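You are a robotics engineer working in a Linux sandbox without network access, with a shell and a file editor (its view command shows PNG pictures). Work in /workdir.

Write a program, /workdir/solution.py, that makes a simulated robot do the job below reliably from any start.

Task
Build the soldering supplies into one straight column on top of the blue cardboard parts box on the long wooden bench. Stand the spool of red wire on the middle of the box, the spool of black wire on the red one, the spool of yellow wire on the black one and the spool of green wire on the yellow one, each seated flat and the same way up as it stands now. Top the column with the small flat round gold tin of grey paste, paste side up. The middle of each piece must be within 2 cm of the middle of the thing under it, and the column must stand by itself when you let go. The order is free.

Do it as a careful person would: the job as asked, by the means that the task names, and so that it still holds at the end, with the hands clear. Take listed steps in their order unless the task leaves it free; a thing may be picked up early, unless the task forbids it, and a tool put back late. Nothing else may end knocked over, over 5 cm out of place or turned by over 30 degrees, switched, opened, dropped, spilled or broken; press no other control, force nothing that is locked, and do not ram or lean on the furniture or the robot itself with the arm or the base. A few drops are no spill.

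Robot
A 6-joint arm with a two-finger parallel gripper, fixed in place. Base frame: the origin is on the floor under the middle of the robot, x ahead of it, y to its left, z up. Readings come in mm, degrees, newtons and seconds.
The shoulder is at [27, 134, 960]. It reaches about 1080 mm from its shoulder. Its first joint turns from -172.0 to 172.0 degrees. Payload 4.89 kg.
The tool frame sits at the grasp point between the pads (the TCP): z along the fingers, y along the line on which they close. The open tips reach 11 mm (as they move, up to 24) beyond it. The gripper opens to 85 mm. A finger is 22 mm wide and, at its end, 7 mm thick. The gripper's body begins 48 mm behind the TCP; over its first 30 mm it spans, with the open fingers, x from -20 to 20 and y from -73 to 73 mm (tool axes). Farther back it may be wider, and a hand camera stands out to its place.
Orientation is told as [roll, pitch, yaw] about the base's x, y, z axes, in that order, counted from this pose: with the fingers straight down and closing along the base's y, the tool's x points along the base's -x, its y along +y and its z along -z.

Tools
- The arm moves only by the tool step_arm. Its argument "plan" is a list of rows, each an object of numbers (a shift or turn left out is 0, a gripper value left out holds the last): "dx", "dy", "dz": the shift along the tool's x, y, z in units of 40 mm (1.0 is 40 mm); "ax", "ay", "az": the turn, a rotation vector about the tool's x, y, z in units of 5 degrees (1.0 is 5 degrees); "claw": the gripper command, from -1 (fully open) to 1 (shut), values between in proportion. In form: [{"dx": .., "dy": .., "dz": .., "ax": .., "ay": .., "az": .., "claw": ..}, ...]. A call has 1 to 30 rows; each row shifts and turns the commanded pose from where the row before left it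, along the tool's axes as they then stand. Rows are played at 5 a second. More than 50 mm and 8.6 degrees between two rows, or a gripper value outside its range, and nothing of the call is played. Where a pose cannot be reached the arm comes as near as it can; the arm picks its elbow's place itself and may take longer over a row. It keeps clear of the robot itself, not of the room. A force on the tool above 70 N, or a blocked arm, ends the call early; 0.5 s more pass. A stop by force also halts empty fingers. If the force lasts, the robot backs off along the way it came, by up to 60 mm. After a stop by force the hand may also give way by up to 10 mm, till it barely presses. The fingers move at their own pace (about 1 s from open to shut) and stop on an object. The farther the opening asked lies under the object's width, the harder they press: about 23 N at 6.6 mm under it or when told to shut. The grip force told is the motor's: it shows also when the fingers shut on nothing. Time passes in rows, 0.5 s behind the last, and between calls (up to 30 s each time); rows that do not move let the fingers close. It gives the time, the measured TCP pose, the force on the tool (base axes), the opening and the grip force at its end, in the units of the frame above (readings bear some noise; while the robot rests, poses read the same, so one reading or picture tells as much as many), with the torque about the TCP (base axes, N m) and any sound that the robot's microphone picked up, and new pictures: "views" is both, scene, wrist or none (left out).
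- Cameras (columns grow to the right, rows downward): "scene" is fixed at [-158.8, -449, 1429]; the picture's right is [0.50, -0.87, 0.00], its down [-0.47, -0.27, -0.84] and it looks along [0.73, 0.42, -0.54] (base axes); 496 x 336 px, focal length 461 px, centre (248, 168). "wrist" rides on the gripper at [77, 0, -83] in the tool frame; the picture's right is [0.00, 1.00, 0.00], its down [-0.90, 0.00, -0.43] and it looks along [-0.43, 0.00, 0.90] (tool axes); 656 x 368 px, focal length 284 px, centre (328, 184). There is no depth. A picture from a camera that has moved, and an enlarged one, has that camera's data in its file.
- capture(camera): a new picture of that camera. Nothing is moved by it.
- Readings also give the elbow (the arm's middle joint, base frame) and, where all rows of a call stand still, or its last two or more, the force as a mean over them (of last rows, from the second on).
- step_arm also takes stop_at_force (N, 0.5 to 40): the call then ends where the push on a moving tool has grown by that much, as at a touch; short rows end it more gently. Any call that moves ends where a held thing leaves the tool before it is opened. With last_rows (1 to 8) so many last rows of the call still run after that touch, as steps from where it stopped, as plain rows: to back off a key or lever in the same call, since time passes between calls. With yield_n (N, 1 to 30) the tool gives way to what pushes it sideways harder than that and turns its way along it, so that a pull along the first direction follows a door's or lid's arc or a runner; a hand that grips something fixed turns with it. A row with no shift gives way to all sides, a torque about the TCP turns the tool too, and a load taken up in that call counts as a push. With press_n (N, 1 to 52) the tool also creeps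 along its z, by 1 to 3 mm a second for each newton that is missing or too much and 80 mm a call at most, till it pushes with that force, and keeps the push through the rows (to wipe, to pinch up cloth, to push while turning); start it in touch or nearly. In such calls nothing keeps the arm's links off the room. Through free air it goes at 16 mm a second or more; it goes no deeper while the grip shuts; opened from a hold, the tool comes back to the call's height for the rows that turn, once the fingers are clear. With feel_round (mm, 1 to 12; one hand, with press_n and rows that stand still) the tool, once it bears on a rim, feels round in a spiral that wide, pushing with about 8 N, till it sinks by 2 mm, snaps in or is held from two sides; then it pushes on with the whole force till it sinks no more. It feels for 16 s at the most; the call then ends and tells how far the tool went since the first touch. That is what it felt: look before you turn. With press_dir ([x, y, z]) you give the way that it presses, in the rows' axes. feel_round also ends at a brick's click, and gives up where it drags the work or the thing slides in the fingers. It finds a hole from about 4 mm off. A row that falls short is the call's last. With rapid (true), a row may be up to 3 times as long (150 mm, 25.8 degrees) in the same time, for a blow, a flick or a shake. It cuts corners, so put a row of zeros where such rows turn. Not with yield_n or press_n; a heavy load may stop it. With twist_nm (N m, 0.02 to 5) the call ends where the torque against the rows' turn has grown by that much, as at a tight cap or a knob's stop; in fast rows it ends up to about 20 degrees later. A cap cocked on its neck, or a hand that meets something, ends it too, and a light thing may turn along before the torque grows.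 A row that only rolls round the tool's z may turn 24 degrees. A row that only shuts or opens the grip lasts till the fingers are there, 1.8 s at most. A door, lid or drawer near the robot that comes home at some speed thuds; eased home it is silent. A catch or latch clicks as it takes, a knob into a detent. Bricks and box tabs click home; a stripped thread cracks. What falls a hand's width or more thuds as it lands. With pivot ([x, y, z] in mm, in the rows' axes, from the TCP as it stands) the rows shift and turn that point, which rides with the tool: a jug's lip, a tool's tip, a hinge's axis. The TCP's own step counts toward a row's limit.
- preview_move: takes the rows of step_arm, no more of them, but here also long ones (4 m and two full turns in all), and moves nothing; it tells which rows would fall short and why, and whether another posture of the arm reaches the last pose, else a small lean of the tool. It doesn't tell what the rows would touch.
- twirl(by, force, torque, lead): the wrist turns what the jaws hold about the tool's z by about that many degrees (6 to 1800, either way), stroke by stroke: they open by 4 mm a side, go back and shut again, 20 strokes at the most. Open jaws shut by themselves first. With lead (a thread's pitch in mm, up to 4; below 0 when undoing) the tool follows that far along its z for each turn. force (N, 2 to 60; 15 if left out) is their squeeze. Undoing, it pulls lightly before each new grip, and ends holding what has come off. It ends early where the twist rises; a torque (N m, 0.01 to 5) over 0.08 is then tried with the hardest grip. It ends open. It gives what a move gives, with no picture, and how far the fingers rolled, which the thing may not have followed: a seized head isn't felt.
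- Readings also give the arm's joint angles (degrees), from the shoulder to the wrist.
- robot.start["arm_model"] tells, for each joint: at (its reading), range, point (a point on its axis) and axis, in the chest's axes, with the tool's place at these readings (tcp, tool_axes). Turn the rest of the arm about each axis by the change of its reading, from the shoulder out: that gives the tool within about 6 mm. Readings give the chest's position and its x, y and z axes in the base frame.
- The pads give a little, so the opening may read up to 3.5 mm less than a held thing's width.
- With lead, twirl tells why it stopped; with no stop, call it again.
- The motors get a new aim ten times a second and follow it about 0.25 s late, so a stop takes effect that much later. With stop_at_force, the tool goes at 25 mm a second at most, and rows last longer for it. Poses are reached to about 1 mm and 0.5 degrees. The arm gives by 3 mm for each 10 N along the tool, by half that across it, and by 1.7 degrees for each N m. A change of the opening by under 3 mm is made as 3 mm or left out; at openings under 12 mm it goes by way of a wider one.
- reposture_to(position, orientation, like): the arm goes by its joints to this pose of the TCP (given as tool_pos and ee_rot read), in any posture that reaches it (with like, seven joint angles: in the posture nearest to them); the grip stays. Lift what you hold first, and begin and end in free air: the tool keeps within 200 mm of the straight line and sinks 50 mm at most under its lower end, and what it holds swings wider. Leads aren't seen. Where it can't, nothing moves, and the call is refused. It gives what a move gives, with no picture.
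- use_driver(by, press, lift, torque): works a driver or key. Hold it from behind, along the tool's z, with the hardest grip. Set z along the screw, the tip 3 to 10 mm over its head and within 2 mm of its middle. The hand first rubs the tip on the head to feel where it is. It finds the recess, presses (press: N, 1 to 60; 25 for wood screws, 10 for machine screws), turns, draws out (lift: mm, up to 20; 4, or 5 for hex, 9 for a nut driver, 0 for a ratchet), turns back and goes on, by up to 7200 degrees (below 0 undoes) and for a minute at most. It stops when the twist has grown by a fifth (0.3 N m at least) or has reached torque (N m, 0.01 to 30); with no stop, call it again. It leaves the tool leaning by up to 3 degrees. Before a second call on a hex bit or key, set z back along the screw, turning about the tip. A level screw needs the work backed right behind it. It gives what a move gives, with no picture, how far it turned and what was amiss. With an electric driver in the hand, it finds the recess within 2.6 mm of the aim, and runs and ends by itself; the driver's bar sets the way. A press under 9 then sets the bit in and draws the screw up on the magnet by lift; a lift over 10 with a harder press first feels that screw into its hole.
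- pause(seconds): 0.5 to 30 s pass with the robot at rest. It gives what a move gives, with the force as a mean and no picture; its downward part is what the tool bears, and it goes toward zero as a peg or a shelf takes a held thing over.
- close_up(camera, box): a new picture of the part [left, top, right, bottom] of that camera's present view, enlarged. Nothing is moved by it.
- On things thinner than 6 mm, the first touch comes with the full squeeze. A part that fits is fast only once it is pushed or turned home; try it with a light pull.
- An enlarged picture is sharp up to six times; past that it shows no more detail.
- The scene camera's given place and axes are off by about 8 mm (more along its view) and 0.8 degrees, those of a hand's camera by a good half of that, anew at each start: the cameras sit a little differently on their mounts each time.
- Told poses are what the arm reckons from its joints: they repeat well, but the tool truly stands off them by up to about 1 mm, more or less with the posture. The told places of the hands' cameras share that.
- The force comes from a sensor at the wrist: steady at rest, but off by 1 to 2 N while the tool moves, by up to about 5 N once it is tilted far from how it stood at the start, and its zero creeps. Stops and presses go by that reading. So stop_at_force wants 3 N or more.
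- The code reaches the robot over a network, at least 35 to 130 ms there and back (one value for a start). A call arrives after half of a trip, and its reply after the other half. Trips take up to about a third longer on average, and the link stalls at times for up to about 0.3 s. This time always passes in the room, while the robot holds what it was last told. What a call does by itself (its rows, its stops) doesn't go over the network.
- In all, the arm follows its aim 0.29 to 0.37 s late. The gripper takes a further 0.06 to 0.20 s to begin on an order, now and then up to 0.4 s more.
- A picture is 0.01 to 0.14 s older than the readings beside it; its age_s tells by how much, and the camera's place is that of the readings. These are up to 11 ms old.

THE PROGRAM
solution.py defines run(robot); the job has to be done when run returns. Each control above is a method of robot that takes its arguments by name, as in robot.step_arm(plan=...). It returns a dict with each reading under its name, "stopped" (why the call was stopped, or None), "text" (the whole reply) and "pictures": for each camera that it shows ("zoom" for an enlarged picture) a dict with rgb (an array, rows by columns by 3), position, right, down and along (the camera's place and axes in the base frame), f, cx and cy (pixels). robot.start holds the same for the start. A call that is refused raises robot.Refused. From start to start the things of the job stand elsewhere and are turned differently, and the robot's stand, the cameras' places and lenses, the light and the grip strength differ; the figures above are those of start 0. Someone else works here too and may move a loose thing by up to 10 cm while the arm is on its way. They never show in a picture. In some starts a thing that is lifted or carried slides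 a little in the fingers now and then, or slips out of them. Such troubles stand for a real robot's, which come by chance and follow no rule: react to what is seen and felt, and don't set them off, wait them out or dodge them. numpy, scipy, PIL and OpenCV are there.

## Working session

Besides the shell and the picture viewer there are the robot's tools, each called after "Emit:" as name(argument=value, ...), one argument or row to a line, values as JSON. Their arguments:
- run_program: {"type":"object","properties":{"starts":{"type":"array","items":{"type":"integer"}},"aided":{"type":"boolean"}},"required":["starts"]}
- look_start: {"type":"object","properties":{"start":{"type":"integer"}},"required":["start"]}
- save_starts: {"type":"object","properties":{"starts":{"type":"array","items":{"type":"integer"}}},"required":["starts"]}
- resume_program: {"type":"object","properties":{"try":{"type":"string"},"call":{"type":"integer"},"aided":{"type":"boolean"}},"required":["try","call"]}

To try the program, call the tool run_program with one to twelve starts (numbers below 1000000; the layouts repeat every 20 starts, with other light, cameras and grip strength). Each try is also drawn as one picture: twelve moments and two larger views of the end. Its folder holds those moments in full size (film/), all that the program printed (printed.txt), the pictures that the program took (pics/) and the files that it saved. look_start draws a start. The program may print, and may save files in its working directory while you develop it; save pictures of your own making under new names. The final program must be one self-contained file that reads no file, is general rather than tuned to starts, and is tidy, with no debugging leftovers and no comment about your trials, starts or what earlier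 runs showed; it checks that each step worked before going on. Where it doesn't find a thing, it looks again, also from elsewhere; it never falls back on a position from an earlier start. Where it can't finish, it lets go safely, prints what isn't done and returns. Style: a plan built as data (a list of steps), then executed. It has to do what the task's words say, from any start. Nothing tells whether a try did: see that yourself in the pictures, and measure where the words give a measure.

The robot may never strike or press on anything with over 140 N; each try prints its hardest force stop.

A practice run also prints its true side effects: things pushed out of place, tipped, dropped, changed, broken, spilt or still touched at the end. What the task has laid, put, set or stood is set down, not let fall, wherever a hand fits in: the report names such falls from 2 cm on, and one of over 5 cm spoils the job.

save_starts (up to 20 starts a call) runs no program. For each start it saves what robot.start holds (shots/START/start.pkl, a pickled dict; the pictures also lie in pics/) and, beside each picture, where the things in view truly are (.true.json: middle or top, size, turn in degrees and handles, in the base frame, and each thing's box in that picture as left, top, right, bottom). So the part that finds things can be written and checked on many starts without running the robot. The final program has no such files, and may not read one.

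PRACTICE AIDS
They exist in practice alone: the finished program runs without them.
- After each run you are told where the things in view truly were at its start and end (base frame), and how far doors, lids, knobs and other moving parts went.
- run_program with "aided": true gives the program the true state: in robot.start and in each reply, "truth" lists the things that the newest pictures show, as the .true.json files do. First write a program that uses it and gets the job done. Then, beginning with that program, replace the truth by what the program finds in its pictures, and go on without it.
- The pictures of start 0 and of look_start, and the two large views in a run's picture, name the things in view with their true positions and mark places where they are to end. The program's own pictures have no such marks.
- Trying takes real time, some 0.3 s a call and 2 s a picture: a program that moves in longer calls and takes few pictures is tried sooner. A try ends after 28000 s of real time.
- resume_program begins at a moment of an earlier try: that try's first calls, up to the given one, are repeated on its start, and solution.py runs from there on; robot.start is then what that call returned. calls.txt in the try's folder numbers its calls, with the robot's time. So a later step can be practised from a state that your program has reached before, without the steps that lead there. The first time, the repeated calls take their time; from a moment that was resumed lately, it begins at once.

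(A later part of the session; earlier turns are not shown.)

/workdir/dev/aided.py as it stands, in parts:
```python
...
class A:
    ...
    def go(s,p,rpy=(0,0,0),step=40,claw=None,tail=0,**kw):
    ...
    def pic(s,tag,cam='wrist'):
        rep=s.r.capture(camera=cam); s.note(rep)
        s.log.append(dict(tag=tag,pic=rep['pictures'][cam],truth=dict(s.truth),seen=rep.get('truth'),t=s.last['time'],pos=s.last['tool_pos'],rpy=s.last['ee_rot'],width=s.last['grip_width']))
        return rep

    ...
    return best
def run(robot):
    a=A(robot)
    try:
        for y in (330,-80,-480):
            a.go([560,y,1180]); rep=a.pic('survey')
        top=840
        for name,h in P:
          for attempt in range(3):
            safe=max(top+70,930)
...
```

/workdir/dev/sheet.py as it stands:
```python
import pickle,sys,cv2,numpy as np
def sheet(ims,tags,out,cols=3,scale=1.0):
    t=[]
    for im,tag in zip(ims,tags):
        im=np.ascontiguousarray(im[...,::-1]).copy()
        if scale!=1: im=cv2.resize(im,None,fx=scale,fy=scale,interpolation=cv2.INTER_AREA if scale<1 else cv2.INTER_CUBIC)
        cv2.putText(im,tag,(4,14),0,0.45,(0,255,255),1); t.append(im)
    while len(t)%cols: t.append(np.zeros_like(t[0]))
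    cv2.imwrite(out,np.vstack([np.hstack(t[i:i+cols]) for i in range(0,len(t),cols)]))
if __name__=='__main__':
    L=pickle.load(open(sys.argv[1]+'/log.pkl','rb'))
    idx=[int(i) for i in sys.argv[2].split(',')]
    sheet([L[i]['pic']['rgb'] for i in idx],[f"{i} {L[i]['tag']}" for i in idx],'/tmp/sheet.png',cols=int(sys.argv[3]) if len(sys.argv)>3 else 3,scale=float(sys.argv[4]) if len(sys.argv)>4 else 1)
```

```bash
cd /workdir; tail -n 32 runs/004_start5/moves.txt | cut -c1-210 | head -24; echo; tail -n 30 runs/004_start7/moves.txt | cut -c1-210 | head -14; python3 - <<'EOF'
import pickle
for r in (5,7):
    L=pickle.load(open(f'runs/004_start{r}/log.pkl','rb'))
    for i,e in enumerate(L):
        if 'tin' in e['tag'] or e['tag']=='lost': print(r,i,e['tag'],e['t'],e['pos'],e['truth']['tin of solder paste']['centre'],any('tin' in o['name'] for o in e['seen']))
EOF
```

```text
go [ 621.3    9.  1004.4] (0, 0, 0) -> 106.0 [621.5, 9.2, 1004.4] [0.1, -0.4, 0.0] [-0.1, 0.1, -1.0] 58.5 36.0 None
go [621.5   9.2 989.4] (0, 0, 0) -> 107.6 [621.5, 9.4, 989.0] [-0.1, 0.1, 0.0] [-0.1, 0.3, -1.0] 58.5 35.5 None
go [621.5   9.2 976.4] (0, 0, 0) -> 109.9 [622.3, 9.3, 983.7] [0.0, 0.0, 0.0] [0.2, 0.4, 0.7] 58.8 36.0 stopped in row 9: the force on the tool changed by as much as was asked; the commanded pose now lies on th
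grip -1.0 111.8 [621.3, 8.7, 983.6] [0.3, 0.3, 0.0] 84.8 0.0 None
go [ 622.    9. 1070.] (0, 0, 0) -> 113.4 [621.6, 9.5, 1070.1] [-0.1, 0.0, 0.0] [0.0, -0.1, -0.1] 84.8 0.2 None
go [ 759.  -606.  1070.1] (0, 0, 0) -> 117.3 [737.4, -512.0, 1067.3] [0.1, 0.0, 0.0] [0.4, -0.1, -0.3] 84.8 0.1 None
go [ 759. -606.  890.] (0, 0, 0) -> 118.8 [749.0, -567.6, 958.7] [-0.3, -0.3, 0.0] [-0.3, 0.2, 0.2] 84.8 0.0 None
go [ 759. -606.  805.] (0, 0, 0) -> 121.3 [756.8, -605.0, 804.4] [-0.1, -0.1, 0.0] [0.2, -0.1, 0.3] 84.8 0.1 None
grip 1.0 123.9 [758.1, -607.4, 815.8] [-1.8, -1.6, 17.0] 0.0 26.8 None
go [ 759. -606. 1070.] (0, 0, 0) -> 124.7 [758.1, -607.4, 815.8] [-0.9, -0.6, -0.3] [-1.4, -1.8, 16.8] 0.0 26.8 None
go [ 677.    9. 1140.] (0, 0, 0) -> 126.1 [747.6, -533.4, 843.0] [-0.4, 0.0, -0.3] [0.4, 0.1, -0.2] 0.0 29.6 stopped in row 3: the held thing left the tool; the commanded pose is now the measured one
grip -1.0 128.6 [747.7, -533.3, 843.2] [0.3, -0.1, 0.0] 85.2 0.1 None
go [ 747.7 -533.3 1120. ] [-0.3, 0.0, -0.3] -> 130.4 [746.4, -531.7, 1031.0] [-0.6, -0.4, -0.3] [0.1, -0.1, -0.3] 85.2 0.1 None
go [ 560.  -533.3 1180. ] (0, 0, 0) -> 132.4 [559.9, -534.0, 1179.2] [0.0, -0.1, 0.2] [-0.1, -0.3, 0.1] 85.2 0.0 None
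go [ 787.  -624.  1179.2] (0, 0, 0) -> 133.7 [616.4, -555.7, 1179.1] [-0.1, 0.1, 0.3] [0.0, 0.1, -0.3] 85.2 0.0 None
go [ 787. -624.  890.] (0, 0, 0) -> 135.5 [685.8, -583.1, 1057.7] [-0.2, -0.4, -0.3] [-0.2, 0.2, 0.4] 85.2 0.0 None
go [ 787. -624.  805.] (0, 0, 0) -> 137.7 [726.8, -598.8, 948.4] [-0.2, -0.5, -0.2] [-0.2, 0.0, 0.0] 85.2 0.1 None
grip 1.0 140.3 [726.7, -598.9, 948.6] [-0.1, 0.0, 0.1] 0.0 28.8 None
go [ 787. -624. 1070.] (0, 0, 0) -> 141.2 [727.7, -598.4, 950.8] [-0.4, -0.6, -0.2] [-0.1, 0.1, -0.1] 0.0 28.1 None
grip -1.0 143.8 [728.0, -598.5, 950.5] [-0.3, -0.3, -0.1] 85.2 0.1 None
go [ 728.  -598.5 1120. ] [-0.7, -0.4, -0.1] -> 144.7 [726.4, -598.3, 961.4] [-0.9, -0.7, -0.1] [-0.4, -0.2, -0.1] 85.2 0.0 None
go [ 560.  -598.5 1180. ] (0, 0, 0) -> 146.7 [560.2, -598.4, 1179.4] [0.0, -0.3, -0.1] [0.2, -0.7, -0.5] 85.2 0.0 None
go [ 787.  -624.  1179.4] (0, 0, 0) -> 147.9 [570.2, -598.6, 1178.8] [0.0, -0.2, -0.1] [-0.1, -0.1, 0.0] 85.2 0.0 None
go [ 787. -624.  890.] (0, 0, 0) -> 149.7 [669.7, -608.6, 1043.8] [-0.3, -0.3, 0.4] [-0.3, 0.2, -0.1] 85.2 0.0 None

go [627.9 -46.3 989.9] (0, 0, 0) -> 117.7 [627.8, -46.4, 989.9] [0.3, 0.1, -0.1] [-0.5, -0.2, -0.4] 58.9 40.5 None
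go [627.9 -46.3 976.9] (0, 0, 0) -> 120.2 [627.9, -46.6, 985.0] [0.2, 0.1, -0.1] [0.2, 0.0, 1.1] 58.9 39.8 stopped in row 10: the force on the tool changed by as much as was asked; the commanded pose now lies o
grip -1.0 122.1 [627.9, -46.5, 985.0] [0.4, -0.1, 0.3] 85.1 0.1 None
go [ 628.  -46. 1070.] (0, 0, 0) -> 123.7 [627.8, -46.3, 1070.0] [0.2, -0.1, -0.1] [-0.4, -0.3, -0.3] 85.1 0.0 None
go [ 721. -654. 1070.] (0, 0, 0) -> 127.5 [706.7, -549.1, 1068.7] [-0.1, 0.0, 0.4] [-0.2, 0.2, -0.3] 85.1 0.1 None
go [ 721. -654.  890.] (0, 0, 0) -> 129.1 [712.4, -599.7, 978.1] [-0.2, -0.2, -0.1] [0.1, 0.1, 0.2] 85.1 0.0 None
go [ 721. -654.  805.] (0, 0, 0) -> 131.7 [717.1, -644.8, 831.6] [-0.3, -0.3, 0.0] [-0.2, -0.3, -0.3] 85.1 0.1 None
grip 1.0 134.2 [717.3, -644.7, 831.6] [0.1, -0.1, -0.2] 0.0 31.4 None
go [ 721. -654. 1070.] (0, 0, 0) -> 135.1 [716.9, -644.0, 844.8] [-0.5, -0.4, 0.0] [-0.1, -0.2, -0.5] 0.0 31.5 None
grip -1.0 137.6 [716.8, -644.2, 844.9] [0.1, -0.3, -0.6] 85.1 0.0 None
go [ 716.8 -644.2 1120. ] [-0.5, -0.4, 0.0] -> 138.5 [715.6, -642.7, 863.6] [-0.7, -0.6, 0.0] [0.1, -0.2, 0.0] 85.1 0.1 None
go [ 560.  -644.2 1180. ] (0, 0, 0) -> 140.6 [602.2, -642.9, 1091.9] [-0.6, -0.4, 0.0] [0.1, -0.4, 0.1] 85.1 0.0 None
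go [ 741.  -711.  1091.9] (0, 0, 0) -> 141.6 [602.8, -642.4, 1090.5] [-0.6, -0.3, 0.0] [-0.3, -0.2, 0.0] 84.8 0.1 None
go [ 741. -711.  890.] (0, 0, 0) -> 142.7 [615.6, -647.9, 1070.6] [-0.9, -0.8, 0.0] [-0.3, -0.1, 0.1] 84.8 0.1 None
5 31 high tin of solder paste 117.3 [737.4, -512.0, 1067.3] [759.0, -606.0, 786.0] True
5 32 hover tin of solder paste 118.8 [749.0, -567.6, 958.7] [759.0, -606.0, 786.0] True
5 33 around tin of solder paste 121.3 [756.8, -605.0, 804.4] [779.0, -659.0, 786.0] True
5 34 lift tin of solder paste 124.7 [758.1, -607.4, 815.8] [781.0, -622.0, 798.0] True
5 35 aim tin of solder paste 126.1 [747.6, -533.4, 843.0] [787.0, -624.0, 786.0] True
5 36 lost 132.4 [559.9, -534.0, 1179.2] [787.0, -624.0, 786.0] True
5 37 lost 132.4 [559.9, -534.0, 1179.2] [787.0, -624.0, 786.0] True
5 38 high tin of solder paste 133.7 [616.4, -555.7, 1179.1] [787.0, -624.0, 786.0] True
5 39 hover tin of solder paste 135.5 [685.8, -583.1, 1057.7] [787.0, -624.0, 786.0] True
5 40 around tin of solder paste 137.7 [726.8, -598.8, 948.4] [787.0, -624.0, 786.0] True
5 41 lift tin of solder paste 141.2 [727.7, -598.4, 950.8] [787.0, -624.0, 786.0] True
5 42 lost 146.7 [560.2, -598.4, 1179.4] [787.0, -624.0, 786.0] True
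5 43 lost 146.7 [560.2, -598.4, 1179.4] [787.0, -624.0, 786.0] True
5 44 high tin of solder paste 147.9 [570.2, -598.6, 1178.8] [787.0, -624.0, 786.0] True
5 45 hover tin of solder paste 149.7 [669.7, -608.6, 1043.8] [787.0, -624.0, 786.0] True
5 46 around tin of solder paste 151.6 [709.7, -613.1, 957.8] [787.0, -624.0, 786.0] True
5 47 lift tin of solder paste 155.7 [710.9, -613.1, 959.8] [787.0, -624.0, 786.0] True
5 48 lost 161.2 [565.1, -612.7, 1169.4] [787.0, -624.0, 786.0] True
5 49 lost 161.2 [565.1, -612.7, 1169.4] [787.0, -624.0, 786.0] True
7 21 lost 73.1 [560.8, 379.2, 1180.6] [721.0, -654.0, 786.0] True
7 22 lost 73.1 [560.8, 379.2, 1180.6] [721.0, -654.0, 786.0] True
7 37 high tin of solder paste 127.5 [706.7, -549.1, 1068.7] [721.0, -654.0, 786.0] True
7 38 hover tin of solder paste 129.1 [712.4, -599.7, 978.1] [721.0, -654.0, 786.0] True
7 39 around tin of solder paste 131.7 [717.1, -644.8, 831.6] [741.0, -711.0, 787.0] True
7 40 lift tin of solder paste 135.1 [716.9, -644.0, 844.8] [741.0, -711.0, 786.0] True
7 41 lost 140.6 [602.2, -642.9, 1091.9] [741.0, -711.0, 786.0] True
7 42 lost 140.6 [602.2, -642.9, 1091.9] [741.0, -711.0, 786.0] True
7 43 high tin of solder paste 141.6 [602.8, -642.4, 1090.5] [741.0, -711.0, 786.0] True
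7 44 hover tin of solder paste 142.7 [615.6, -647.9, 1070.6] [741.0, -711.0, 786.0] True
7 45 around tin of solder paste 144.2 [637.2, -657.5, 1020.1] [741.0, -711.0, 786.0] True
7 46 lift tin of solder paste 147.5 [638.4, -658.2, 1020.5] [741.0, -711.0, 786.0] True
7 47 lost 151.7 [626.0, -655.7, 1050.7] [741.0, -711.0, 786.0] True
7 48 lost 151.7 [626.0, -655.7, 1050.7] [741.0, -711.0, 786.0] True
7 49 high tin of solder paste 152.8 [627.2, -656.0, 1050.4] [741.0, -711.0, 786.0] True
7 50 hover tin of solder paste 153.7 [632.9, -657.6, 1040.5] [741.0, -711.0, 786.0] True
7 51 around tin of solder paste 155.0 [646.9, -663.6, 1005.7] [741.0, -711.0, 786.0] True
7 52 lift tin of solder paste 158.3 [647.3, -663.3, 1006.3] [741.0, -711.0, 786.0] True
7 53 lost 162.5 [627.8, -660.7, 1047.4] [741.0, -711.0, 786.0] True
7 54 lost 162.5 [627.8, -660.7, 1047.4] [741.0, -711.0, 786.0] True
```

```bash
cd /workdir; cat > solution.py <<'EOF'
import sys; sys.path.insert(0,'/workdir/dev')
EOF
python3 - <<'EOF'
s=open('/workdir/dev/aided.py').read()
s=s[:s.index('def run(robot):')]
open('/workdir/dev/abase.py','w').write(s)
s+='''
def zoom(a,name,tag,half=55):
    rep=a.pic(tag); p=rep['pictures']['wrist']; d=np.array(a.truth[name]['centre'])-p['position']
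    u=p['cx']+p['f']*(d@p['right'])/(d@p['along']); v=p['cy']+p['f']*(d@p['down'])/(d@p['along']); h=p['f']*half/(d@p['along'])
    z=a.r.close_up(camera='wrist',box=[int(max(0,u-h)),int(max(0,v-h)),int(min(656,u+h)),int(min(368,v+h))])
    a.log.append(dict(tag='zoom '+tag,pic=z['pictures']['zoom']))
    print(z['pictures']['zoom']['rgb'].shape,{k:v for k,v in z['pictures']['zoom'].items() if k!='rgb'})
def run(robot):
    a=A(robot)
    a.pic('x')
    for name in ('black wire spool','green wire spool'):
        c=np.array(a.truth[name]['centre']) if name in a.truth else np.array([632,-578,800.])
        a.go([c[0],c[1],1000],claw=-1); a.go([c[0]+30,c[1],900]); zoom(a,name,'top')
        a.go([c[0]-60,c[1],900]); a.go([c[0]-70,c[1],850],(0,-20,0)); zoom(a,name,'side')
        a.go([c[0]-60,c[1],1000])
    pickle.dump(a.log,open('log.pkl','wb'))
'''
open('/workdir/solution.py','w').write(s)
EOF
tail -n 8 runs/004_start9/calls.txt
```

```text
37 49.3 s step_arm
38 51.0 s step_arm
39 51.1 s capture
40 51.1 s capture
41 54.2 s step_arm
42 54.2 s capture
43 56.5 s step_arm
44 56.6 s capture
```

Emit:
resume_program(
  try="004_start9",
  call=40,
  aided=true,
)

```text
start 9: the program ran to its end; ended at 67 s after 19 calls; force stops 0; side effects: wire black tipped; picture: runs/005_start9/film.png
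truly, at the start (base frame, mm): red wire spool middle [614.0, 207.0, 800.0], turned -155.0 degrees; capacitors box middle [573.0, 23.0, 810.0], turned -164.0 degrees; black wire spool middle [580.0, -176.0, 800.0], turned -177.0 degrees; yellow wire spool middle [650.0, 325.0, 800.0], turned -140.0 degrees; green wire spool middle [632.0, -578.0, 800.0], turned 25.0 degrees; tin of solder paste middle [556.0, -431.0, 786.0], turned 115.0 degrees; silver jack adapter middle [832.0, 301.0, 790.0], turned -90.0 degrees
truly, at the end (base frame, mm): red wire spool middle [572.0, 24.0, 860.0], turned 165.0 degrees; capacitors box middle [573.0, 25.0, 810.0], turned -165.0 degrees; black wire spool middle [576.0, -83.0, 800.0], turned -157.0 degrees; yellow wire spool middle [650.0, 325.0, 800.0], turned -140.0 degrees; green wire spool middle [632.0, -578.0, 800.0], turned 25.0 degrees; tin of solder paste middle [556.0, -431.0, 786.0], turned 115.0 degrees; rough mix disc middle [808.0, -770.0, 848.0], turned -90.0 degrees; blank disc middle [831.0, -770.0, 848.0], turned -90.0 degrees; wooden disc rack middle [840.0, -770.0, 799.0], turned -90.0 degrees; drum loops disc middle [878.0, -770.0, 848.0], turned -90.0 degrees; disc recorder play key middle [968.0, -610.0, 857.0], slid to -0.0 (shut 0.0, open 2.0)
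truly, parts that move: tape recorder rewind key slides from 0 (shut) to 2 (open) mm: -0 at the start, -0 to -0 on the way, -0 at the end; tape recorder play key slides from 0 (shut) to 2 (open) mm: -0 at the start, -0 to -0 on the way, -0 at the end; tape recorder forward key slides from 0 (shut) to 2 (open) mm: -0 at the start, -0 to -0 on the way, -0 at the end; tape recorder record key slides from 0 (shut) to 2 (open) mm: -0 at the start, -0 to -0 on the way, -0 at the end; tape recorder stop key slides from 0 (shut) to 2 (open) mm: -0 at the start, -0 to -0 on the way, -0 at the end; disc recorder play key slides from 0 (shut) to 2 (open) mm: -0 at the start, -0 to -0 on the way, -0 at the end; disc tray slides from 0 (shut) to 145 (open) mm: 0 at the start, 0 to 0 on the way, 0 at the end
(368, 656, 3) {'position': array([529. , -83.8, 983.6]), 'right': array([ 0.0023,  1.    , -0.0018]), 'down': array([ 0.9027, -0.0012,  0.4302]), 'along': array([ 0.4302, -0.0026, -0.9027]), 'f': 621.3, 'cx': 325.8, 'cy': 306.7, 'age_s': 0.091}
(368, 656, 3) {'position': array([405.1, -83.6, 903.8]), 'right': array([-0.e+00,  1.e+00, -2.e-04]), 'down': array([7.074e-01, 1.000e-04, 7.069e-01]), 'along': array([ 7.069e-01, -2.000e-04, -7.074e-01]), 'f': 652.3, 'cx': 326.9, 'cy': 25.3, 'age_s': 0.101}
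(368, 656, 3) {'position': array([ 585. , -578.9,  983.8]), 'right': array([ 0.0016,  1.    , -0.0011]), 'down': array([ 0.9035, -0.001 ,  0.4286]), 'along': array([ 0.4286, -0.0017, -0.9035]), 'f': 625.0, 'cx': 325.8, 'cy': 306.3, 'age_s': 0.109}
(368, 656, 3) {'position': array([ 462. , -578.6,  903.7]), 'right': array([6.e-04, 1.e+00, 2.e-04]), 'down': array([ 7.050e-01, -7.000e-04,  7.093e-01]), 'along': array([ 7.093e-01, -3.000e-04, -7.050e-01]), 'f': 648.3, 'cx': 326.9, 'cy': 29.7, 'age_s': 0.109}
```

```bash
cd /workdir; python3 dev/sheet.py runs/005_start9 2,4,6,8 2 1.2
```

```text
(no output)
```

View /tmp/sheet.png

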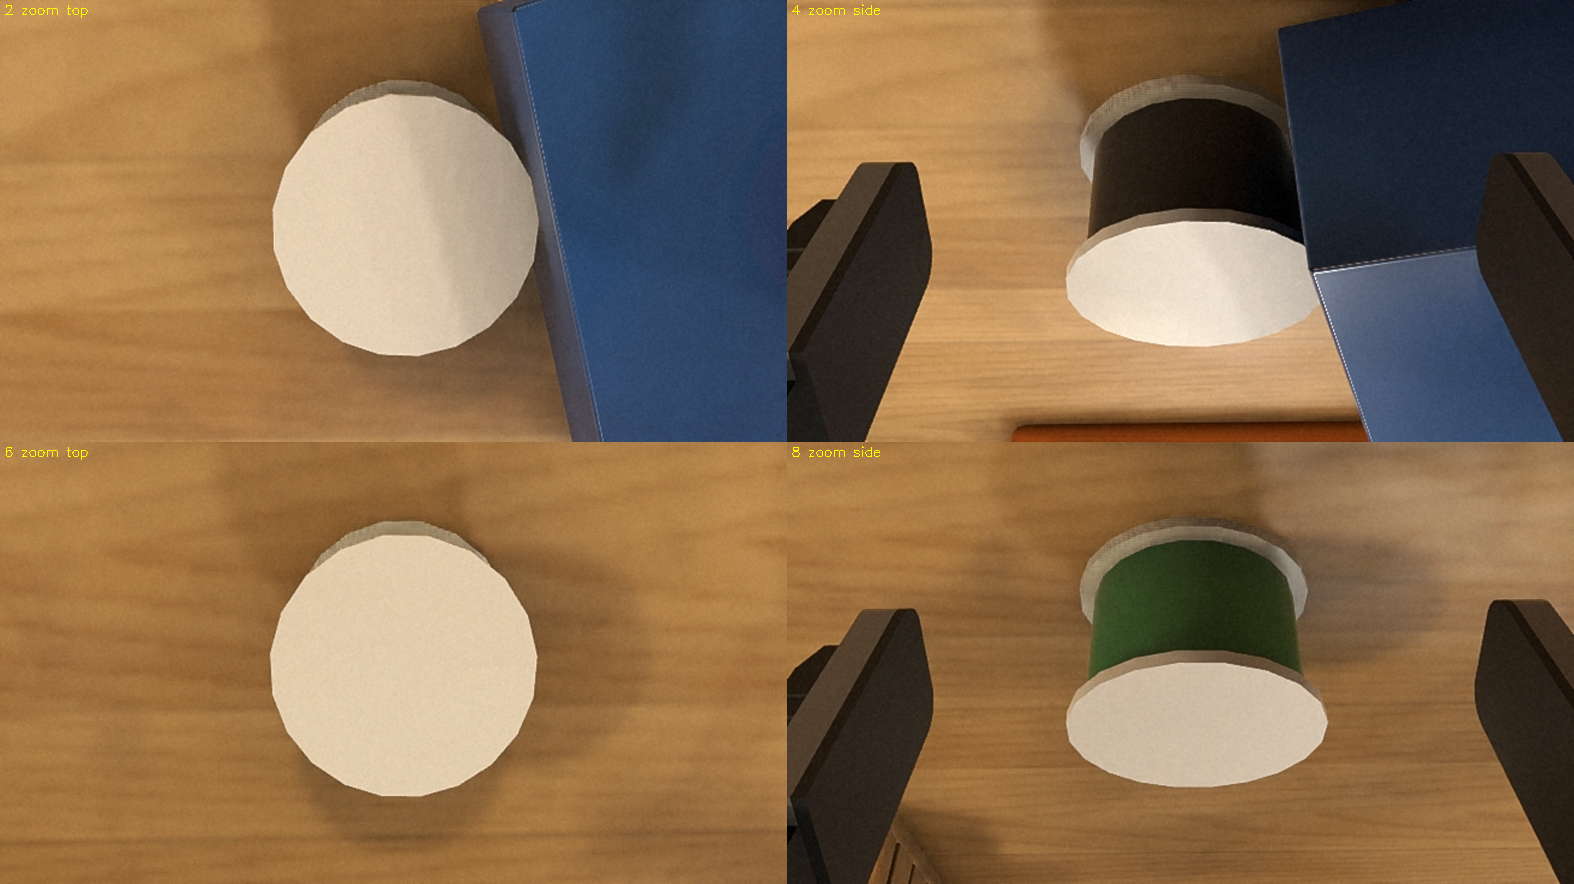

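```bash
cd /workdir; cat > dev/data.py <<'EOF'
import pickle,glob,numpy as np
def load(pattern='runs/00[34]_start*'):
    for d in sorted(glob.glob('/workdir/'+pattern)):
        try: L=pickle.load(open(d+'/log.pkl','rb'))
        except Exception: continue
        yield d.split('/')[-1],L
EOF
python3 - <<'EOF'
import sys; sys.path.insert(0,'dev')
from data import *; import cv2
from sheet import sheet
def rect(p,c,half,res):
    g=np.arange(-half,half,res); X,Y=np.meshgrid(g,g,indexing='ij')
    P=np.stack([X+c[0],Y+c[1],0*X+c[2]],-1)-p['position']; w=P@p['along']
    return cv2.remap(p['rgb'],(p['cx']+p['f']*(P@p['right'])/w-.5).astype('f4'),(p['cy']+p['f']*(P@p['down'])/w-.5).astype('f4'),cv2.INTER_CUBIC)
ims=[];tags=[]
for n,L in load():
    for tag,name,dz in (('survey','tin of solder paste',7),('hover tin','tin of solder paste',7),('aim tin','tin of solder paste',7),('placed tin','tin of solder paste',7),('hover black','black wire spool',20),('aim yellow','yellow wire spool',20),('placed green','green wire spool',20),('aim black','black wire spool',20)):
        es=[e for e in L if e['tag'].startswith(tag)]
        if not es: ims.append(np.zeros((160,160,3),'u1')); tags.append(''); continue
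        e=es[-1] if tag=='survey' else es[0]
        c=np.array(e['truth'][name]['centre'])+[0,0,dz]
        im=rect(e['pic'],c,48,0.6); im[79:82,79:82]=(255,0,255); ims.append(im); tags.append(n[4:])
sheet(ims,tags,'/tmp/sheet.png',cols=8)
EOF
```

```text
(no output)
```

View /tmp/sheet.png

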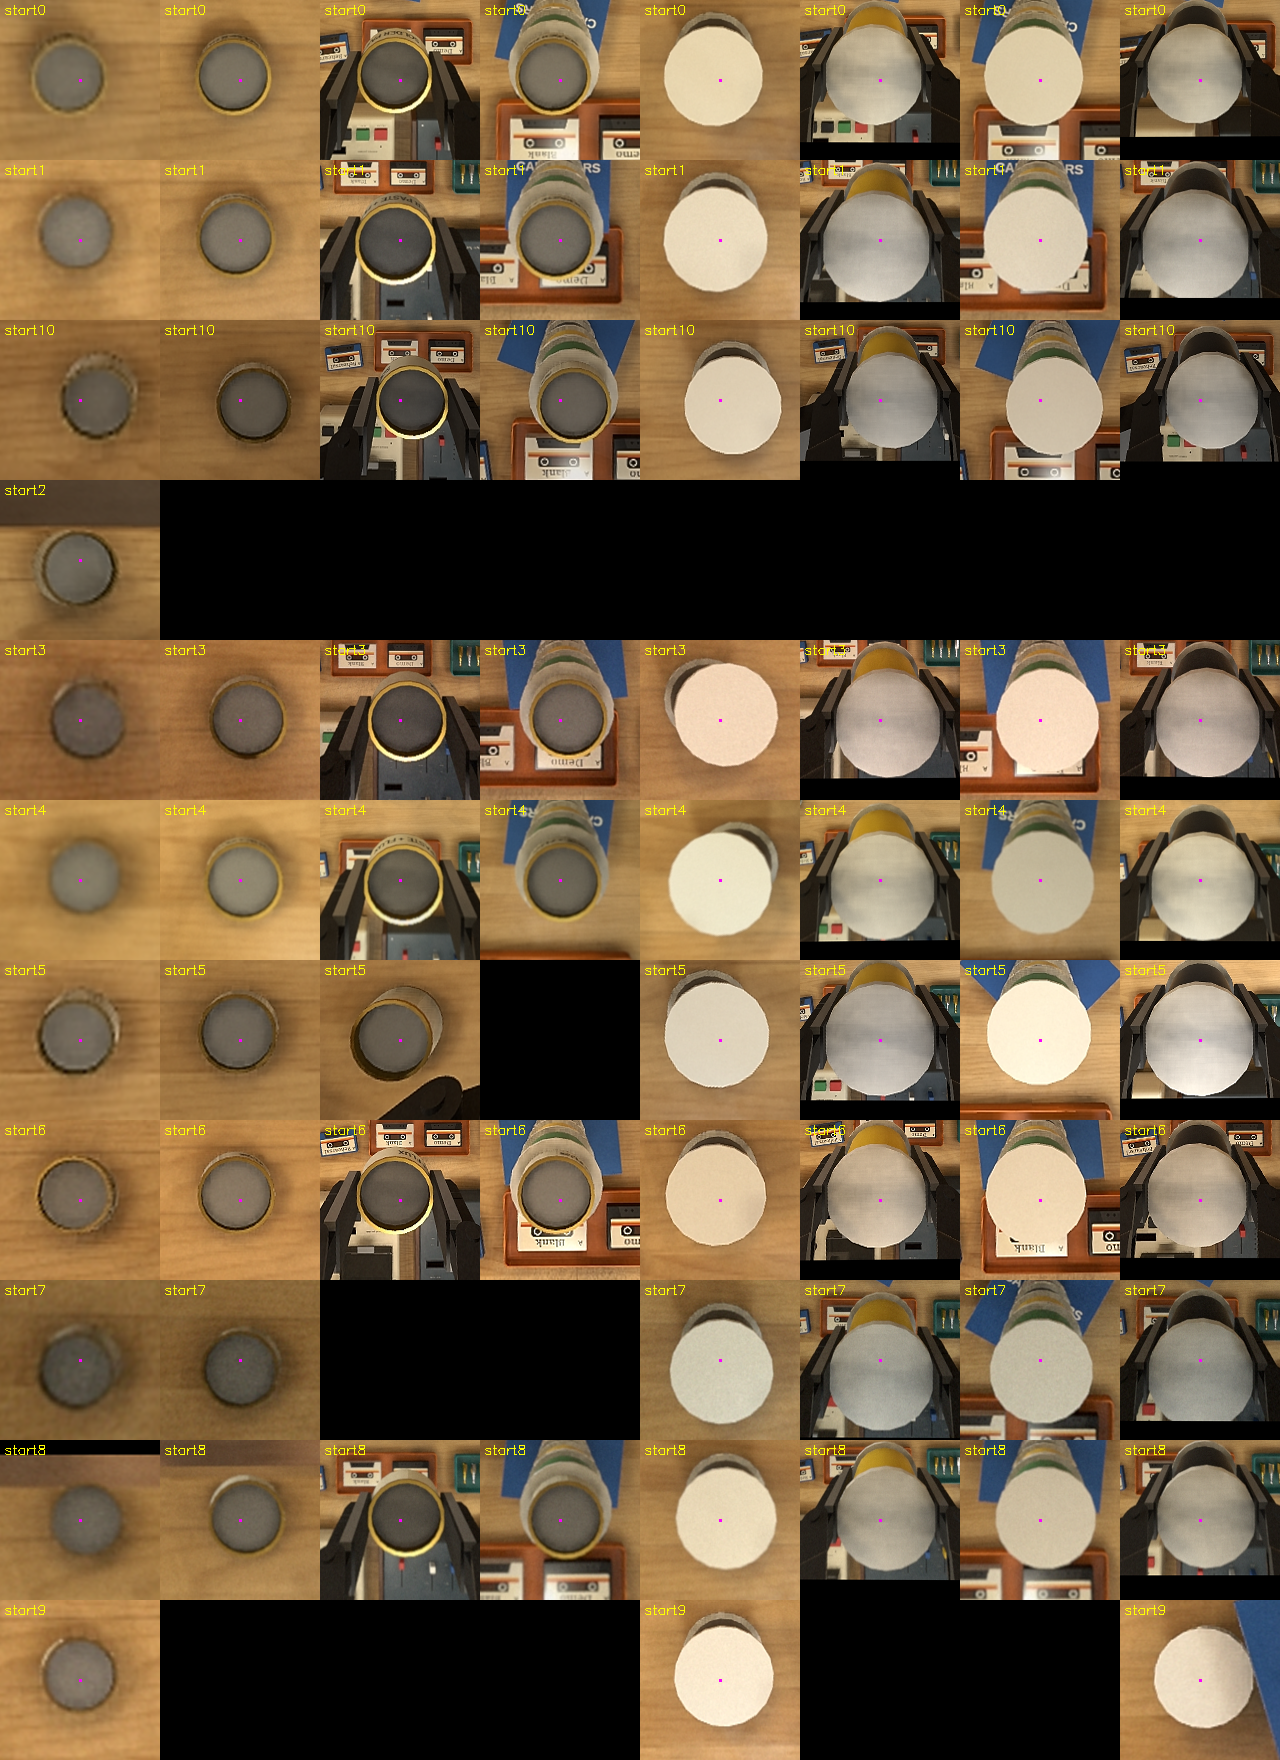

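```bash
cd /workdir; cat > dev/vis.py <<'EOF'
from dataclasses import dataclass

import cv2
import numpy as np
from scipy.optimize import least_squares, linear_sum_assignment
from scipy.spatial.transform import Rotation


@dataclass(frozen=True)
class Shape:
    """A round piece. Its face is the disc by which the camera knows it."""
    radius: float
    height: float
    face_radius: float
    face_height: float


SPOOL = Shape(radius=30.0, height=40.0, face_radius=29.8, face_height=40.0)
TIN = Shape(radius=23.0, height=13.0, face_radius=21.0, face_height=12.0)
WIRE_RADIUS, FLANGE = 25.0, 3.0
BOX_HALF, BOX_HEIGHT = np.array([65.0, 75.0]), 60.0


def unit(angle):
    return np.stack([np.cos(angle), np.sin(angle)], -1)


def at_height(xy, z):
    xy = np.asarray(xy, float)
    return np.concatenate([xy, np.broadcast_to(z, xy.shape[:-1])[..., None]], -1)


def norm(v):
    return np.linalg.norm(v, axis=-1)


class View:
    """A picture of the hand camera, with its geometry."""

    def __init__(self, picture, mount=np.zeros(6)):
        self.picture = picture
        self.f = picture["f"]
        self.middle = np.array([picture["cx"], picture["cy"]]) - 0.5
        self.log = np.log(cv2.GaussianBlur(picture["rgb"].astype(np.float32), (0, 0), 0.7) + 12)
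        self.bright = self.log[..., 2]
        self.blue = self.log[..., 2] - self.log[..., 0]
        self.set_mount(mount)

    def set_mount(self, mount):
        """Corrects the told pose by a shift (mm) and a turn (degrees) in the camera's axes."""
        told = np.stack([self.picture[axis] for axis in ("right", "down", "along")], 1)
        self.eye = self.picture["position"] + told @ mount[:3]
        self.axes = told @ Rotation.from_rotvec(mount[3:], degrees=True).as_matrix()

    def project(self, points):
        local = (points - self.eye) @ self.axes
        return self.middle + self.f * local[..., :2] / np.maximum(local[..., 2:], 1e-3)

    def on_plane(self, pixels, z):
        rays = at_height((pixels - self.middle) / self.f, 1.0) @ self.axes.T
        return self.eye[:2] + rays[..., :2] * ((z - self.eye[2]) / rays[..., 2])[..., None]

    def pixel_size(self, point):
        return (point - self.eye) @ self.axes[:, 2] / self.f

    def sample(self, image, points):
        """The image at a grid of points in space; NaN where it does not show them."""
        pixels = np.clip(self.project(points), -9, 9999).astype(np.float32)
        return cv2.remap(image, pixels[..., 0], pixels[..., 1], cv2.INTER_LINEAR,
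                         borderMode=cv2.BORDER_CONSTANT, borderValue=(np.nan,) * 4)


def grid(low, high, cell):
    return np.stack(np.meshgrid(*(np.arange(a, b, cell) for a, b in zip(low, high)),
                                indexing="ij"), -1)


def strongest_fall(view, image, points, normals, reach):
    """How far along each normal the image falls most steeply, and by how much."""
    steps = np.linspace(-reach, reach, 41)
    half = 1.2 * view.pixel_size(points)[:, None, None] * normals[:, None]
    lines = points[:, None] + steps[:, None] * normals[:, None]
    fall = view.sample(image, lines - half) - view.sample(image, lines + half)
    seen = np.isfinite(fall).all(1)
    fall = np.nan_to_num(fall)
    best = fall.argmax(1)
    peak = fall.max(1)
    spread = np.abs(steps - steps[best, None]) < 2 * norm(half)
    weight = np.maximum(fall - 0.7 * peak[:, None], 0) * spread + 1e-9
    inside = (best > 0) & (best < len(steps) - 1)
    return weight @ steps / weight.sum(1), np.where(seen & inside, peak, 0.0), seen


@dataclass
class Disc:
    """A face as one picture shows it."""
    view: View
    centre: np.ndarray
    rim: np.ndarray
    quality: float


def face_image(view, shape):
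    return view.bright if shape is SPOOL else view.blue


def fit_disc(view, shape, guess):
    """Fits a level face near the guess; its apparent size gives its height."""
    spokes = unit(np.linspace(0, 2 * np.pi, 72, endpoint=False))
    circle, z = np.array([guess[0], guess[1], shape.face_radius]), guess[2]
    pixel = view.pixel_size(np.asarray(guess, float))
    for reach in (3.0 + 2 * pixel, 1.0 + 2 * pixel, 0.5 + 2 * pixel):
        ring = circle[:2] + circle[2] * spokes
        shift, fall, _ = strongest_fall(view, face_image(view, shape), at_height(ring, z),
                                        at_height(spokes, 0.0), reach)
        edge = (ring + shift[:, None] * spokes)[fall > 0.06]
        if len(edge) < 20:
            return None
        circle = least_squares(lambda c: norm(edge - c[:2]) - c[2], circle, loss="cauchy",
                               f_scale=0.2 + 0.4 * pixel).x
    quality = (np.abs(norm(edge - circle[:2]) - circle[2]) < 0.5 + 0.6 * pixel).sum() / len(spokes)
    centre = view.eye + (at_height(circle[:2], z) - view.eye) * shape.face_radius / circle[2]
    return Disc(view, centre, view.project(at_height(circle[:2] + circle[2] * spokes[::9], z)), quality)


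def ring_peaks(view, shape, z, low, high, cell, least):
    """Places on a level plane round which a face's rim shows, best first."""
    radius, pad = shape.face_radius, shape.face_radius + 8
    points = grid(np.asarray(low) - pad, np.asarray(high) + pad, cell)
    plane = cv2.GaussianBlur(view.sample(face_image(view, shape), at_height(points, z)), (0, 0), 0.8)
    slope = np.nan_to_num(np.stack(np.gradient(plane), -1))
    slope /= norm(slope)[..., None] + 0.02
    offsets = grid([-(pad // cell) * cell] * 2, [pad + 1e-6] * 2, cell)
    ring = np.exp(-0.5 * ((norm(offsets) - radius) / (0.7 * cell)) ** 2)
    kernel = -offsets / (norm(offsets)[..., None] + 1e-6) * ring[..., None] / ring.sum()
    score = sum(cv2.filter2D(slope[..., k], -1, kernel[..., k], borderType=cv2.BORDER_CONSTANT)
                for k in (0, 1))
    size = int(radius / cell) | 1
    peaks = (score > least) & (score >= cv2.dilate(score, np.ones((size, size), np.uint8)))
    peaks &= ((points >= low) & (points <= high)).all(-1)
    return points[peaks][np.argsort(-score[peaks])],np.sort(-score[peaks])*-1


def patch(view, centre, inner, outer):
    """Log colours on a level ring about a point."""
    spokes = unit(np.linspace(0, 2 * np.pi, 36, endpoint=False))
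    points = centre[:2] + np.linspace(inner, outer, 6)[:, None, None] * spokes
    colours = view.sample(view.log, at_height(points, centre[2])).reshape(-1, 3)
    return colours[np.isfinite(colours).all(1)]
EOF
cat > dev/t1.py <<'EOF'
import sys,time; sys.path.insert(0,'/workdir/dev')
from data import *; from vis import *
np.set_printoptions(precision=2,suppress=True,linewidth=200)
rows={SPOOL:[],TIN:[]}
t0=time.time();n=0
for name,L in load():
    for i,e in enumerate(L):
        if not e['tag'].split()[0] in('survey','high','hover','lost') or e['pic']['rgb'].shape[0]!=368: continue
        v=View(e['pic']); n+=1
        for shape,key in((SPOOL,'spool'),(TIN,'tin of')):
            tr=[np.array(o['centre']) for k,o in e['truth'].items() if key in k and o['centre'][2]<805 and o['tilt']!=90]
            z=780+shape.face_height
            pk,sc=ring_peaks(v,shape,z,(380,-850),(950,700),2.0,0.25)
            for p,s in zip(pk,sc):
                d=fit_disc(v,shape,[*p,z])
                if d is None: continue
                true=any(norm(c[:2]-p)<22 for c in tr)
                pa=patch(v,d.centre,2,shape.face_radius-4); ou=patch(v,d.centre,shape.radius+6,shape.radius+16)
                if len(pa)<10 or len(ou)<10: continue
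                m=np.median(pa,0); o=np.median(ou,0)
                rows[shape].append((true,s,d.quality,(d.centre[2]-z)/(v.eye[2]-z),m[2]-m[0],m[1]-m[0],m[2],pa[:,2].std(),o[2]-o[0],m[2]-o[2],m[0]-o[0],(m[2]-m[0])-(o[2]-o[0]),name,i,p))
print((time.time()-t0)/n)
for shape in rows:
    A=np.array([r[:12] for r in rows[shape]],float); T=A[:,0]>0
    print(shape,T.sum(),(~T).sum())
    print('   score qual dz b-r g-r B std ob-r dB dR dblue')
    for q in (0,2,50,98,100): print('T',q,np.percentile(A[T,1:],q,axis=0))
    F=[r for r in rows[shape] if not r[0]]; F.sort(key=lambda r:-r[2])
    for r in F[:10]: print('F',np.array(r[1:12]),r[12:])
EOF
python3 dev/t1.py
```

```text
0.9159542940839936
Shape(radius=30.0, height=40.0, face_radius=29.8, face_height=40.0) 239 7795
   score qual dz b-r g-r B std ob-r dB dR dblue
T 0 [ 0.25  0.26 -0.06 -0.51 -0.23  3.65  0.   -0.86 -0.15 -0.46 -0.08]
T 2 [ 0.37  0.44 -0.04 -0.3  -0.12  5.05  0.01 -0.84  0.68  0.21  0.3 ]
T 50 [ 0.9   0.97  0.03 -0.2  -0.06  5.26  0.01 -0.7   0.84  0.33  0.5 ]
T 98 [ 0.92  1.    0.06 -0.11 -0.02  5.47  0.74 -0.52  1.23  0.71  0.6 ]
T 100 [ 0.93  1.    0.11 -0.   -0.    5.59  1.04 -0.27  2.13  1.81  0.83]
F [ 0.42  0.97  0.15 -0.2  -0.08  5.26  0.01  0.69  0.48  1.36 -0.89] ('004_start9', 15, array([584.2,  46.2]))
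F [ 0.34  0.94  0.31 -0.13 -0.03  5.46  0.02 -0.48  0.57  0.22  0.36] ('004_start5', 10, array([660.2, 120.2]))
F [ 0.37  0.79  0.28 -0.22 -0.07  5.24  0.01 -0.86  1.46  0.82  0.63] ('003_start0', 11, array([656.2, -75.8]))
F [ 0.51  0.68 -0.04 -1.01 -0.28  4.04  0.65 -0.64 -0.45 -0.08 -0.37] ('004_start3', 1, array([524.2, 336.2]))
F [ 0.52  0.67 -0.05 -0.27  0.28  3.83  0.59 -0.75 -0.44 -0.93  0.49] ('004_start2', 8, array([ 646.2, -455.8]))
F [ 0.42  0.67 -0.06 -0.93 -0.21  4.06  0.72 -0.51 -0.53 -0.12 -0.41] ('004_start2', 8, array([528.2, 384.2]))
F [ 0.55  0.67 -0.03 -0.29 -0.07  4.71  0.57 -0.71  0.33 -0.09  0.43] ('004_start8', 3, array([ 494.2, -253.8]))
F [ 0.45  0.67 -0.05 -0.46 -0.22  3.51  0.78 -0.75 -0.97 -1.26  0.29] ('004_start9', 0, array([ 578.2, -135.8]))
F [ 0.51  0.67 -0.05 -0.62 -0.23  4.57  0.72 -0.63 -0.05 -0.05  0.  ] ('004_start9', 15, array([630.2, 298.2]))
F [ 0.44  0.67  0.14 -0.2  -0.08  5.35  0.01  0.73  0.48  1.41 -0.93] ('004_start9', 17, array([574.2,  24.2]))
Shape(radius=23.0, height=13.0, face_radius=21.0, face_height=12.0) 95 6976
   score qual dz b-r g-r B std ob-r dB dR dblue
T 0 [ 0.26  0.28 -0.19 -0.63 -0.21  3.84  0.03 -0.88 -0.48 -0.94 -0.02]
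T 2 [ 0.34  0.34 -0.17 -0.37 -0.16  4.15  0.03 -0.88  0.   -0.4   0.27]
T 50 [ 0.78  1.   -0.05 -0.23 -0.08  4.59  0.04 -0.78  0.28 -0.26  0.55]
T 98 [ 0.87  1.    0.1  -0.2  -0.06  4.83  0.23 -0.61  0.37 -0.11  0.6 ]
T 100 [ 0.87  1.    0.13 -0.2  -0.05  4.84  0.48 -0.54  0.56  0.58  0.61]
F [ 0.38  1.    0.37 -0.24 -0.07  5.26  0.01 -0.8   0.85  0.3   0.55] ('003_start0', 3, array([537.,  67.]))
F [ 0.37  1.    0.37 -0.24 -0.07  5.26  0.01 -0.79  0.85  0.3   0.55] ('003_start0', 3, array([511.,  63.]))
F [ 0.36  1.    0.37 -0.24 -0.07  5.26  0.01 -0.8   0.85  0.3   0.55] ('003_start0', 3, array([521.,  43.]))
F [ 0.37  1.    0.38 -0.18 -0.06  5.35  0.01 -0.7   0.85  0.32  0.52] ('004_start1', 3, array([679., 189.]))
F [ 0.36  1.    0.38 -0.18 -0.06  5.35  0.01 -0.7   0.85  0.32  0.52] ('004_start1', 3, array([679., 175.]))
F [ 0.36  1.    0.38 -0.18 -0.06  5.35  0.01 -0.7   0.85  0.32  0.52] ('004_start1', 3, array([649., 183.]))
F [ 0.36  1.    0.38 -0.18 -0.06  5.35  0.01 -0.7   0.85  0.32  0.52] ('004_start1', 3, array([657., 169.]))
F [ 0.41  1.    0.36 -0.2  -0.07  5.22  0.01 -0.73  0.85  0.33  0.52] ('004_start10', 7, array([ 769., -359.]))
F [ 0.37  1.    0.36 -0.2  -0.07  5.22  0.01 -0.72  0.85  0.33  0.52] ('004_start10', 7, array([ 761., -339.]))
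F [ 0.39  1.    0.36 -0.2  -0.05  5.34  0.01 -0.74  0.91  0.37  0.54] ('004_start2', 1, array([ 673., -533.]))
```

```bash
cd /workdir; python3 - <<'EOF'
s=open('dev/vis.py').read()
s=s.replace("""        self.log = np.log(cv2.GaussianBlur(picture["rgb"].astype(np.float32), (0, 0), 0.7) + 12)
        self.bright = self.log[..., 2]
""","""        rgb = cv2.GaussianBlur(picture["rgb"].astype(np.float32), (0, 0), 0.7) + 12
        self.log = np.log(rgb)
        self.bright = rgb[..., 2] / (1.5 * rgb[..., 2].mean())
""")
open('dev/vis.py','w').write(s)
EOF
cat > dev/t2.py <<'EOF'
import sys,time; sys.path.insert(0,'/workdir/dev')
from data import *; from vis import *
np.set_printoptions(precision=2,suppress=True,linewidth=200)
from collections import defaultdict
res=defaultdict(list)
for name,L in load():
    obs=[]
    for i,e in enumerate(L):
        if e['pic']['rgb'].shape[0]!=368: continue
        v=View(e['pic'])
        for o in e['seen']:
            shape=SPOOL if 'spool' in o['name'] else TIN if 'tin of' in o['name'] else None
            if shape is None or o['tilt']>5: continue
            c=np.array(o['centre']); c[2]=o['foot_top_z'][0]+shape.face_height
            uv=v.project(c)
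            if not(40<uv[0]<616 and 30<uv[1]<(330 if 240<uv[0]<420 else 200)): continue
            if c[2]>830 and not e['tag'].endswith(o['name']): continue
            pk,sc=ring_peaks(v,shape,c[2],c[:2]-14,c[:2]+14,1.5,0.3)
            d=fit_disc(v,shape,[*pk[0],c[2]]) if len(pk) else None
            obs.append((shape,c,d,e['tag'].split()[0] if e['tag'].endswith(o['name']) else 'other',i))
    good=[o for o in obs if o[0] is SPOOL and o[2] and o[2].quality>0.85 and o[3] in('other','high','hover')]
    def f(x):
        r=[]
        for sh,c,d,_,_ in good:
            d.view.set_mount(x[:6]); r.append((norm(d.view.on_plane(d.rim,c[2])-c[:2])-x[6]))
        return np.concatenate(r)
    s=least_squares(f,np.r_[np.zeros(6),30],loss='soft_l1',f_scale=0.5)
    print(name,len(good),s.x,'rms',np.sqrt(np.mean(s.fun**2)).round(2))
    for sh,c,d,tag,i in obs:
        key=('spool' if sh is SPOOL else 'tin',tag)
        if d is None: res[key].append([np.nan]*4); continue
        d.view.set_mount(s.x[:6]); P=d.view.on_plane(d.rim,c[2]); m=P.mean(0)
        res[key].append([*(m-c[:2]),norm(P-m).mean(),d.quality])
for k in sorted(res):
    A=np.array(res[k]); print(k,len(A),'nan',np.isnan(A[:,0]).sum(),'med',np.nanmedian(A,0),'p5',np.nanpercentile(A,5,axis=0),'p95',np.nanpercentile(A,95,axis=0),'minq',np.nanmin(A[:,3]).round(2))
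EOF
python3 dev/t2.py
```

```text
003_start0 20 [ 3.06  2.09 -1.52  0.02  0.33 -0.04 30.24] rms 0.24
004_start1 18 [ 2.44 -0.69  5.71 -0.36  0.06 -0.17 30.29] rms 0.3
004_start10 18 [-6.95 -2.76 -6.86  0.11 -0.39 -0.47 30.05] rms 0.5
004_start2 13 [-2.57 -2.11 -5.78  0.21  0.03 -0.05 30.2 ] rms 0.33
004_start3 23 [-3.71  0.56  4.16  0.2  -0.14 -0.05 30.26] rms 0.35
004_start4 23 [-1.13 -2.11  3.38 -0.32 -0.13 -0.33 30.43] rms 0.26
004_start5 17 [ 0.05  4.52  9.07  0.26  0.11  0.36 30.12] rms 0.31
004_start6 17 [ 3.32  2.07  1.94 -0.22 -0.11  0.4  30.09] rms 0.3
004_start7 20 [-1.17 -5.21  1.48  0.24  0.17 -0.43 30.27] rms 0.29
004_start8 19 [-2.8   1.14 -0.07  0.11 -0.24  0.31 30.44] rms 0.26
004_start9 16 [-2.21  3.39 -0.23  0.27 -0.17  0.92 30.18] rms 0.76
('spool', 'aim') 37 nan 0 med [ 0.14  0.13 30.57  0.69] p5 [-1.95 -0.55 29.37  0.56] p95 [ 1.41  0.82 31.08  0.79] minq 0.46
('spool', 'around') 41 nan 0 med [ 0.41 -0.12 30.16  0.85] p5 [-0.31 -0.66 29.96  0.53] p95 [ 0.94  0.66 30.4   0.96] minq 0.43
('spool', 'grip') 4 nan 0 med [-0.08  0.05 30.79  0.76] p5 [-0.37 -0.   30.65  0.74] p95 [ 0.07  0.17 30.82  0.79] minq 0.74
('spool', 'high') 41 nan 0 med [-0.05  0.06 30.13  1.  ] p5 [-0.64 -0.53 29.97  0.99] p95 [ 0.26  0.71 30.4   1.  ] minq 0.97
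('spool', 'hover') 41 nan 0 med [ 0.   -0.06 30.1   1.  ] p5 [-0.45 -0.43 29.96  0.99] p95 [ 0.45  0.46 30.26  1.  ] minq 0.99
('spool', 'lift') 41 nan 0 med [-0.21 -0.   30.51  0.72] p5 [-2.21 -1.29 29.28  0.56] p95 [ 1.19  0.65 31.11  0.88] minq 0.29
('spool', 'other') 135 nan 4 med [-0.    0.01 30.31  1.  ] p5 [-0.62 -0.61 30.03  0.8 ] p95 [ 0.34  0.5  30.65  1.  ] minq 0.56
('spool', 'over') 37 nan 0 med [ 0.33  0.04 30.57  0.71] p5 [-2.19 -0.59 29.48  0.56] p95 [ 1.24  0.8  31.18  0.82] minq 0.39
('spool', 'placed') 37 nan 0 med [ 0.02 -0.1  30.13  0.99] p5 [-0.53 -0.62 30.02  0.89] p95 [ 0.54  0.41 30.3   1.  ] minq 0.83
('tin', 'aim') 7 nan 0 med [-0.55 -0.07 20.05  1.  ] p5 [-4.82 -0.74 19.64  0.51] p95 [ 0.24  0.5  23.8   1.  ] minq 0.5
('tin', 'around') 12 nan 0 med [-0.13 -0.08 20.07  1.  ] p5 [-6.01 -0.75 19.86  0.57] p95 [ 0.54  0.18 23.17  1.  ] minq 0.47
('tin', 'grip') 1 nan 0 med [-6.26 -0.12 21.72  0.54] p5 [-6.26 -0.12 21.72  0.54] p95 [-6.26 -0.12 21.72  0.54] minq 0.54
('tin', 'high') 14 nan 0 med [-0.1   0.04 20.05  1.  ] p5 [-0.97 -0.25 19.51  0.99] p95 [ 0.54  0.68 20.29  1.  ] minq 0.97
('tin', 'hover') 14 nan 0 med [-0.25 -0.03 20.25  1.  ] p5 [-3.61 -0.37 20.04  0.76] p95 [ 0.67  0.28 22.97  1.  ] minq 0.76
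('tin', 'lift') 12 nan 0 med [-0.2   0.06 20.23  0.85] p5 [-4.99 -0.67 19.95  0.59] p95 [ 1.62  0.4  23.2   1.  ] minq 0.5
('tin', 'other') 65 nan 4 med [-0.08 -0.27 19.74  1.  ] p5 [-1.03 -1.01 18.74  0.85] p95 [ 0.47  0.71 20.31  1.  ] minq 0.61
('tin', 'over') 7 nan 0 med [ 0.46  0.38 19.97  1.  ] p5 [-0.3  -0.39 19.61  0.7 ] p95 [ 3.47  0.76 22.03  1.  ] minq 0.68
('tin', 'placed') 7 nan 0 med [-0.36 -0.36 20.13  1.  ] p5 [-3.15 -3.16 20.03  0.55] p95 [ 0.15  0.39 22.62  1.  ] minq 0.36
```

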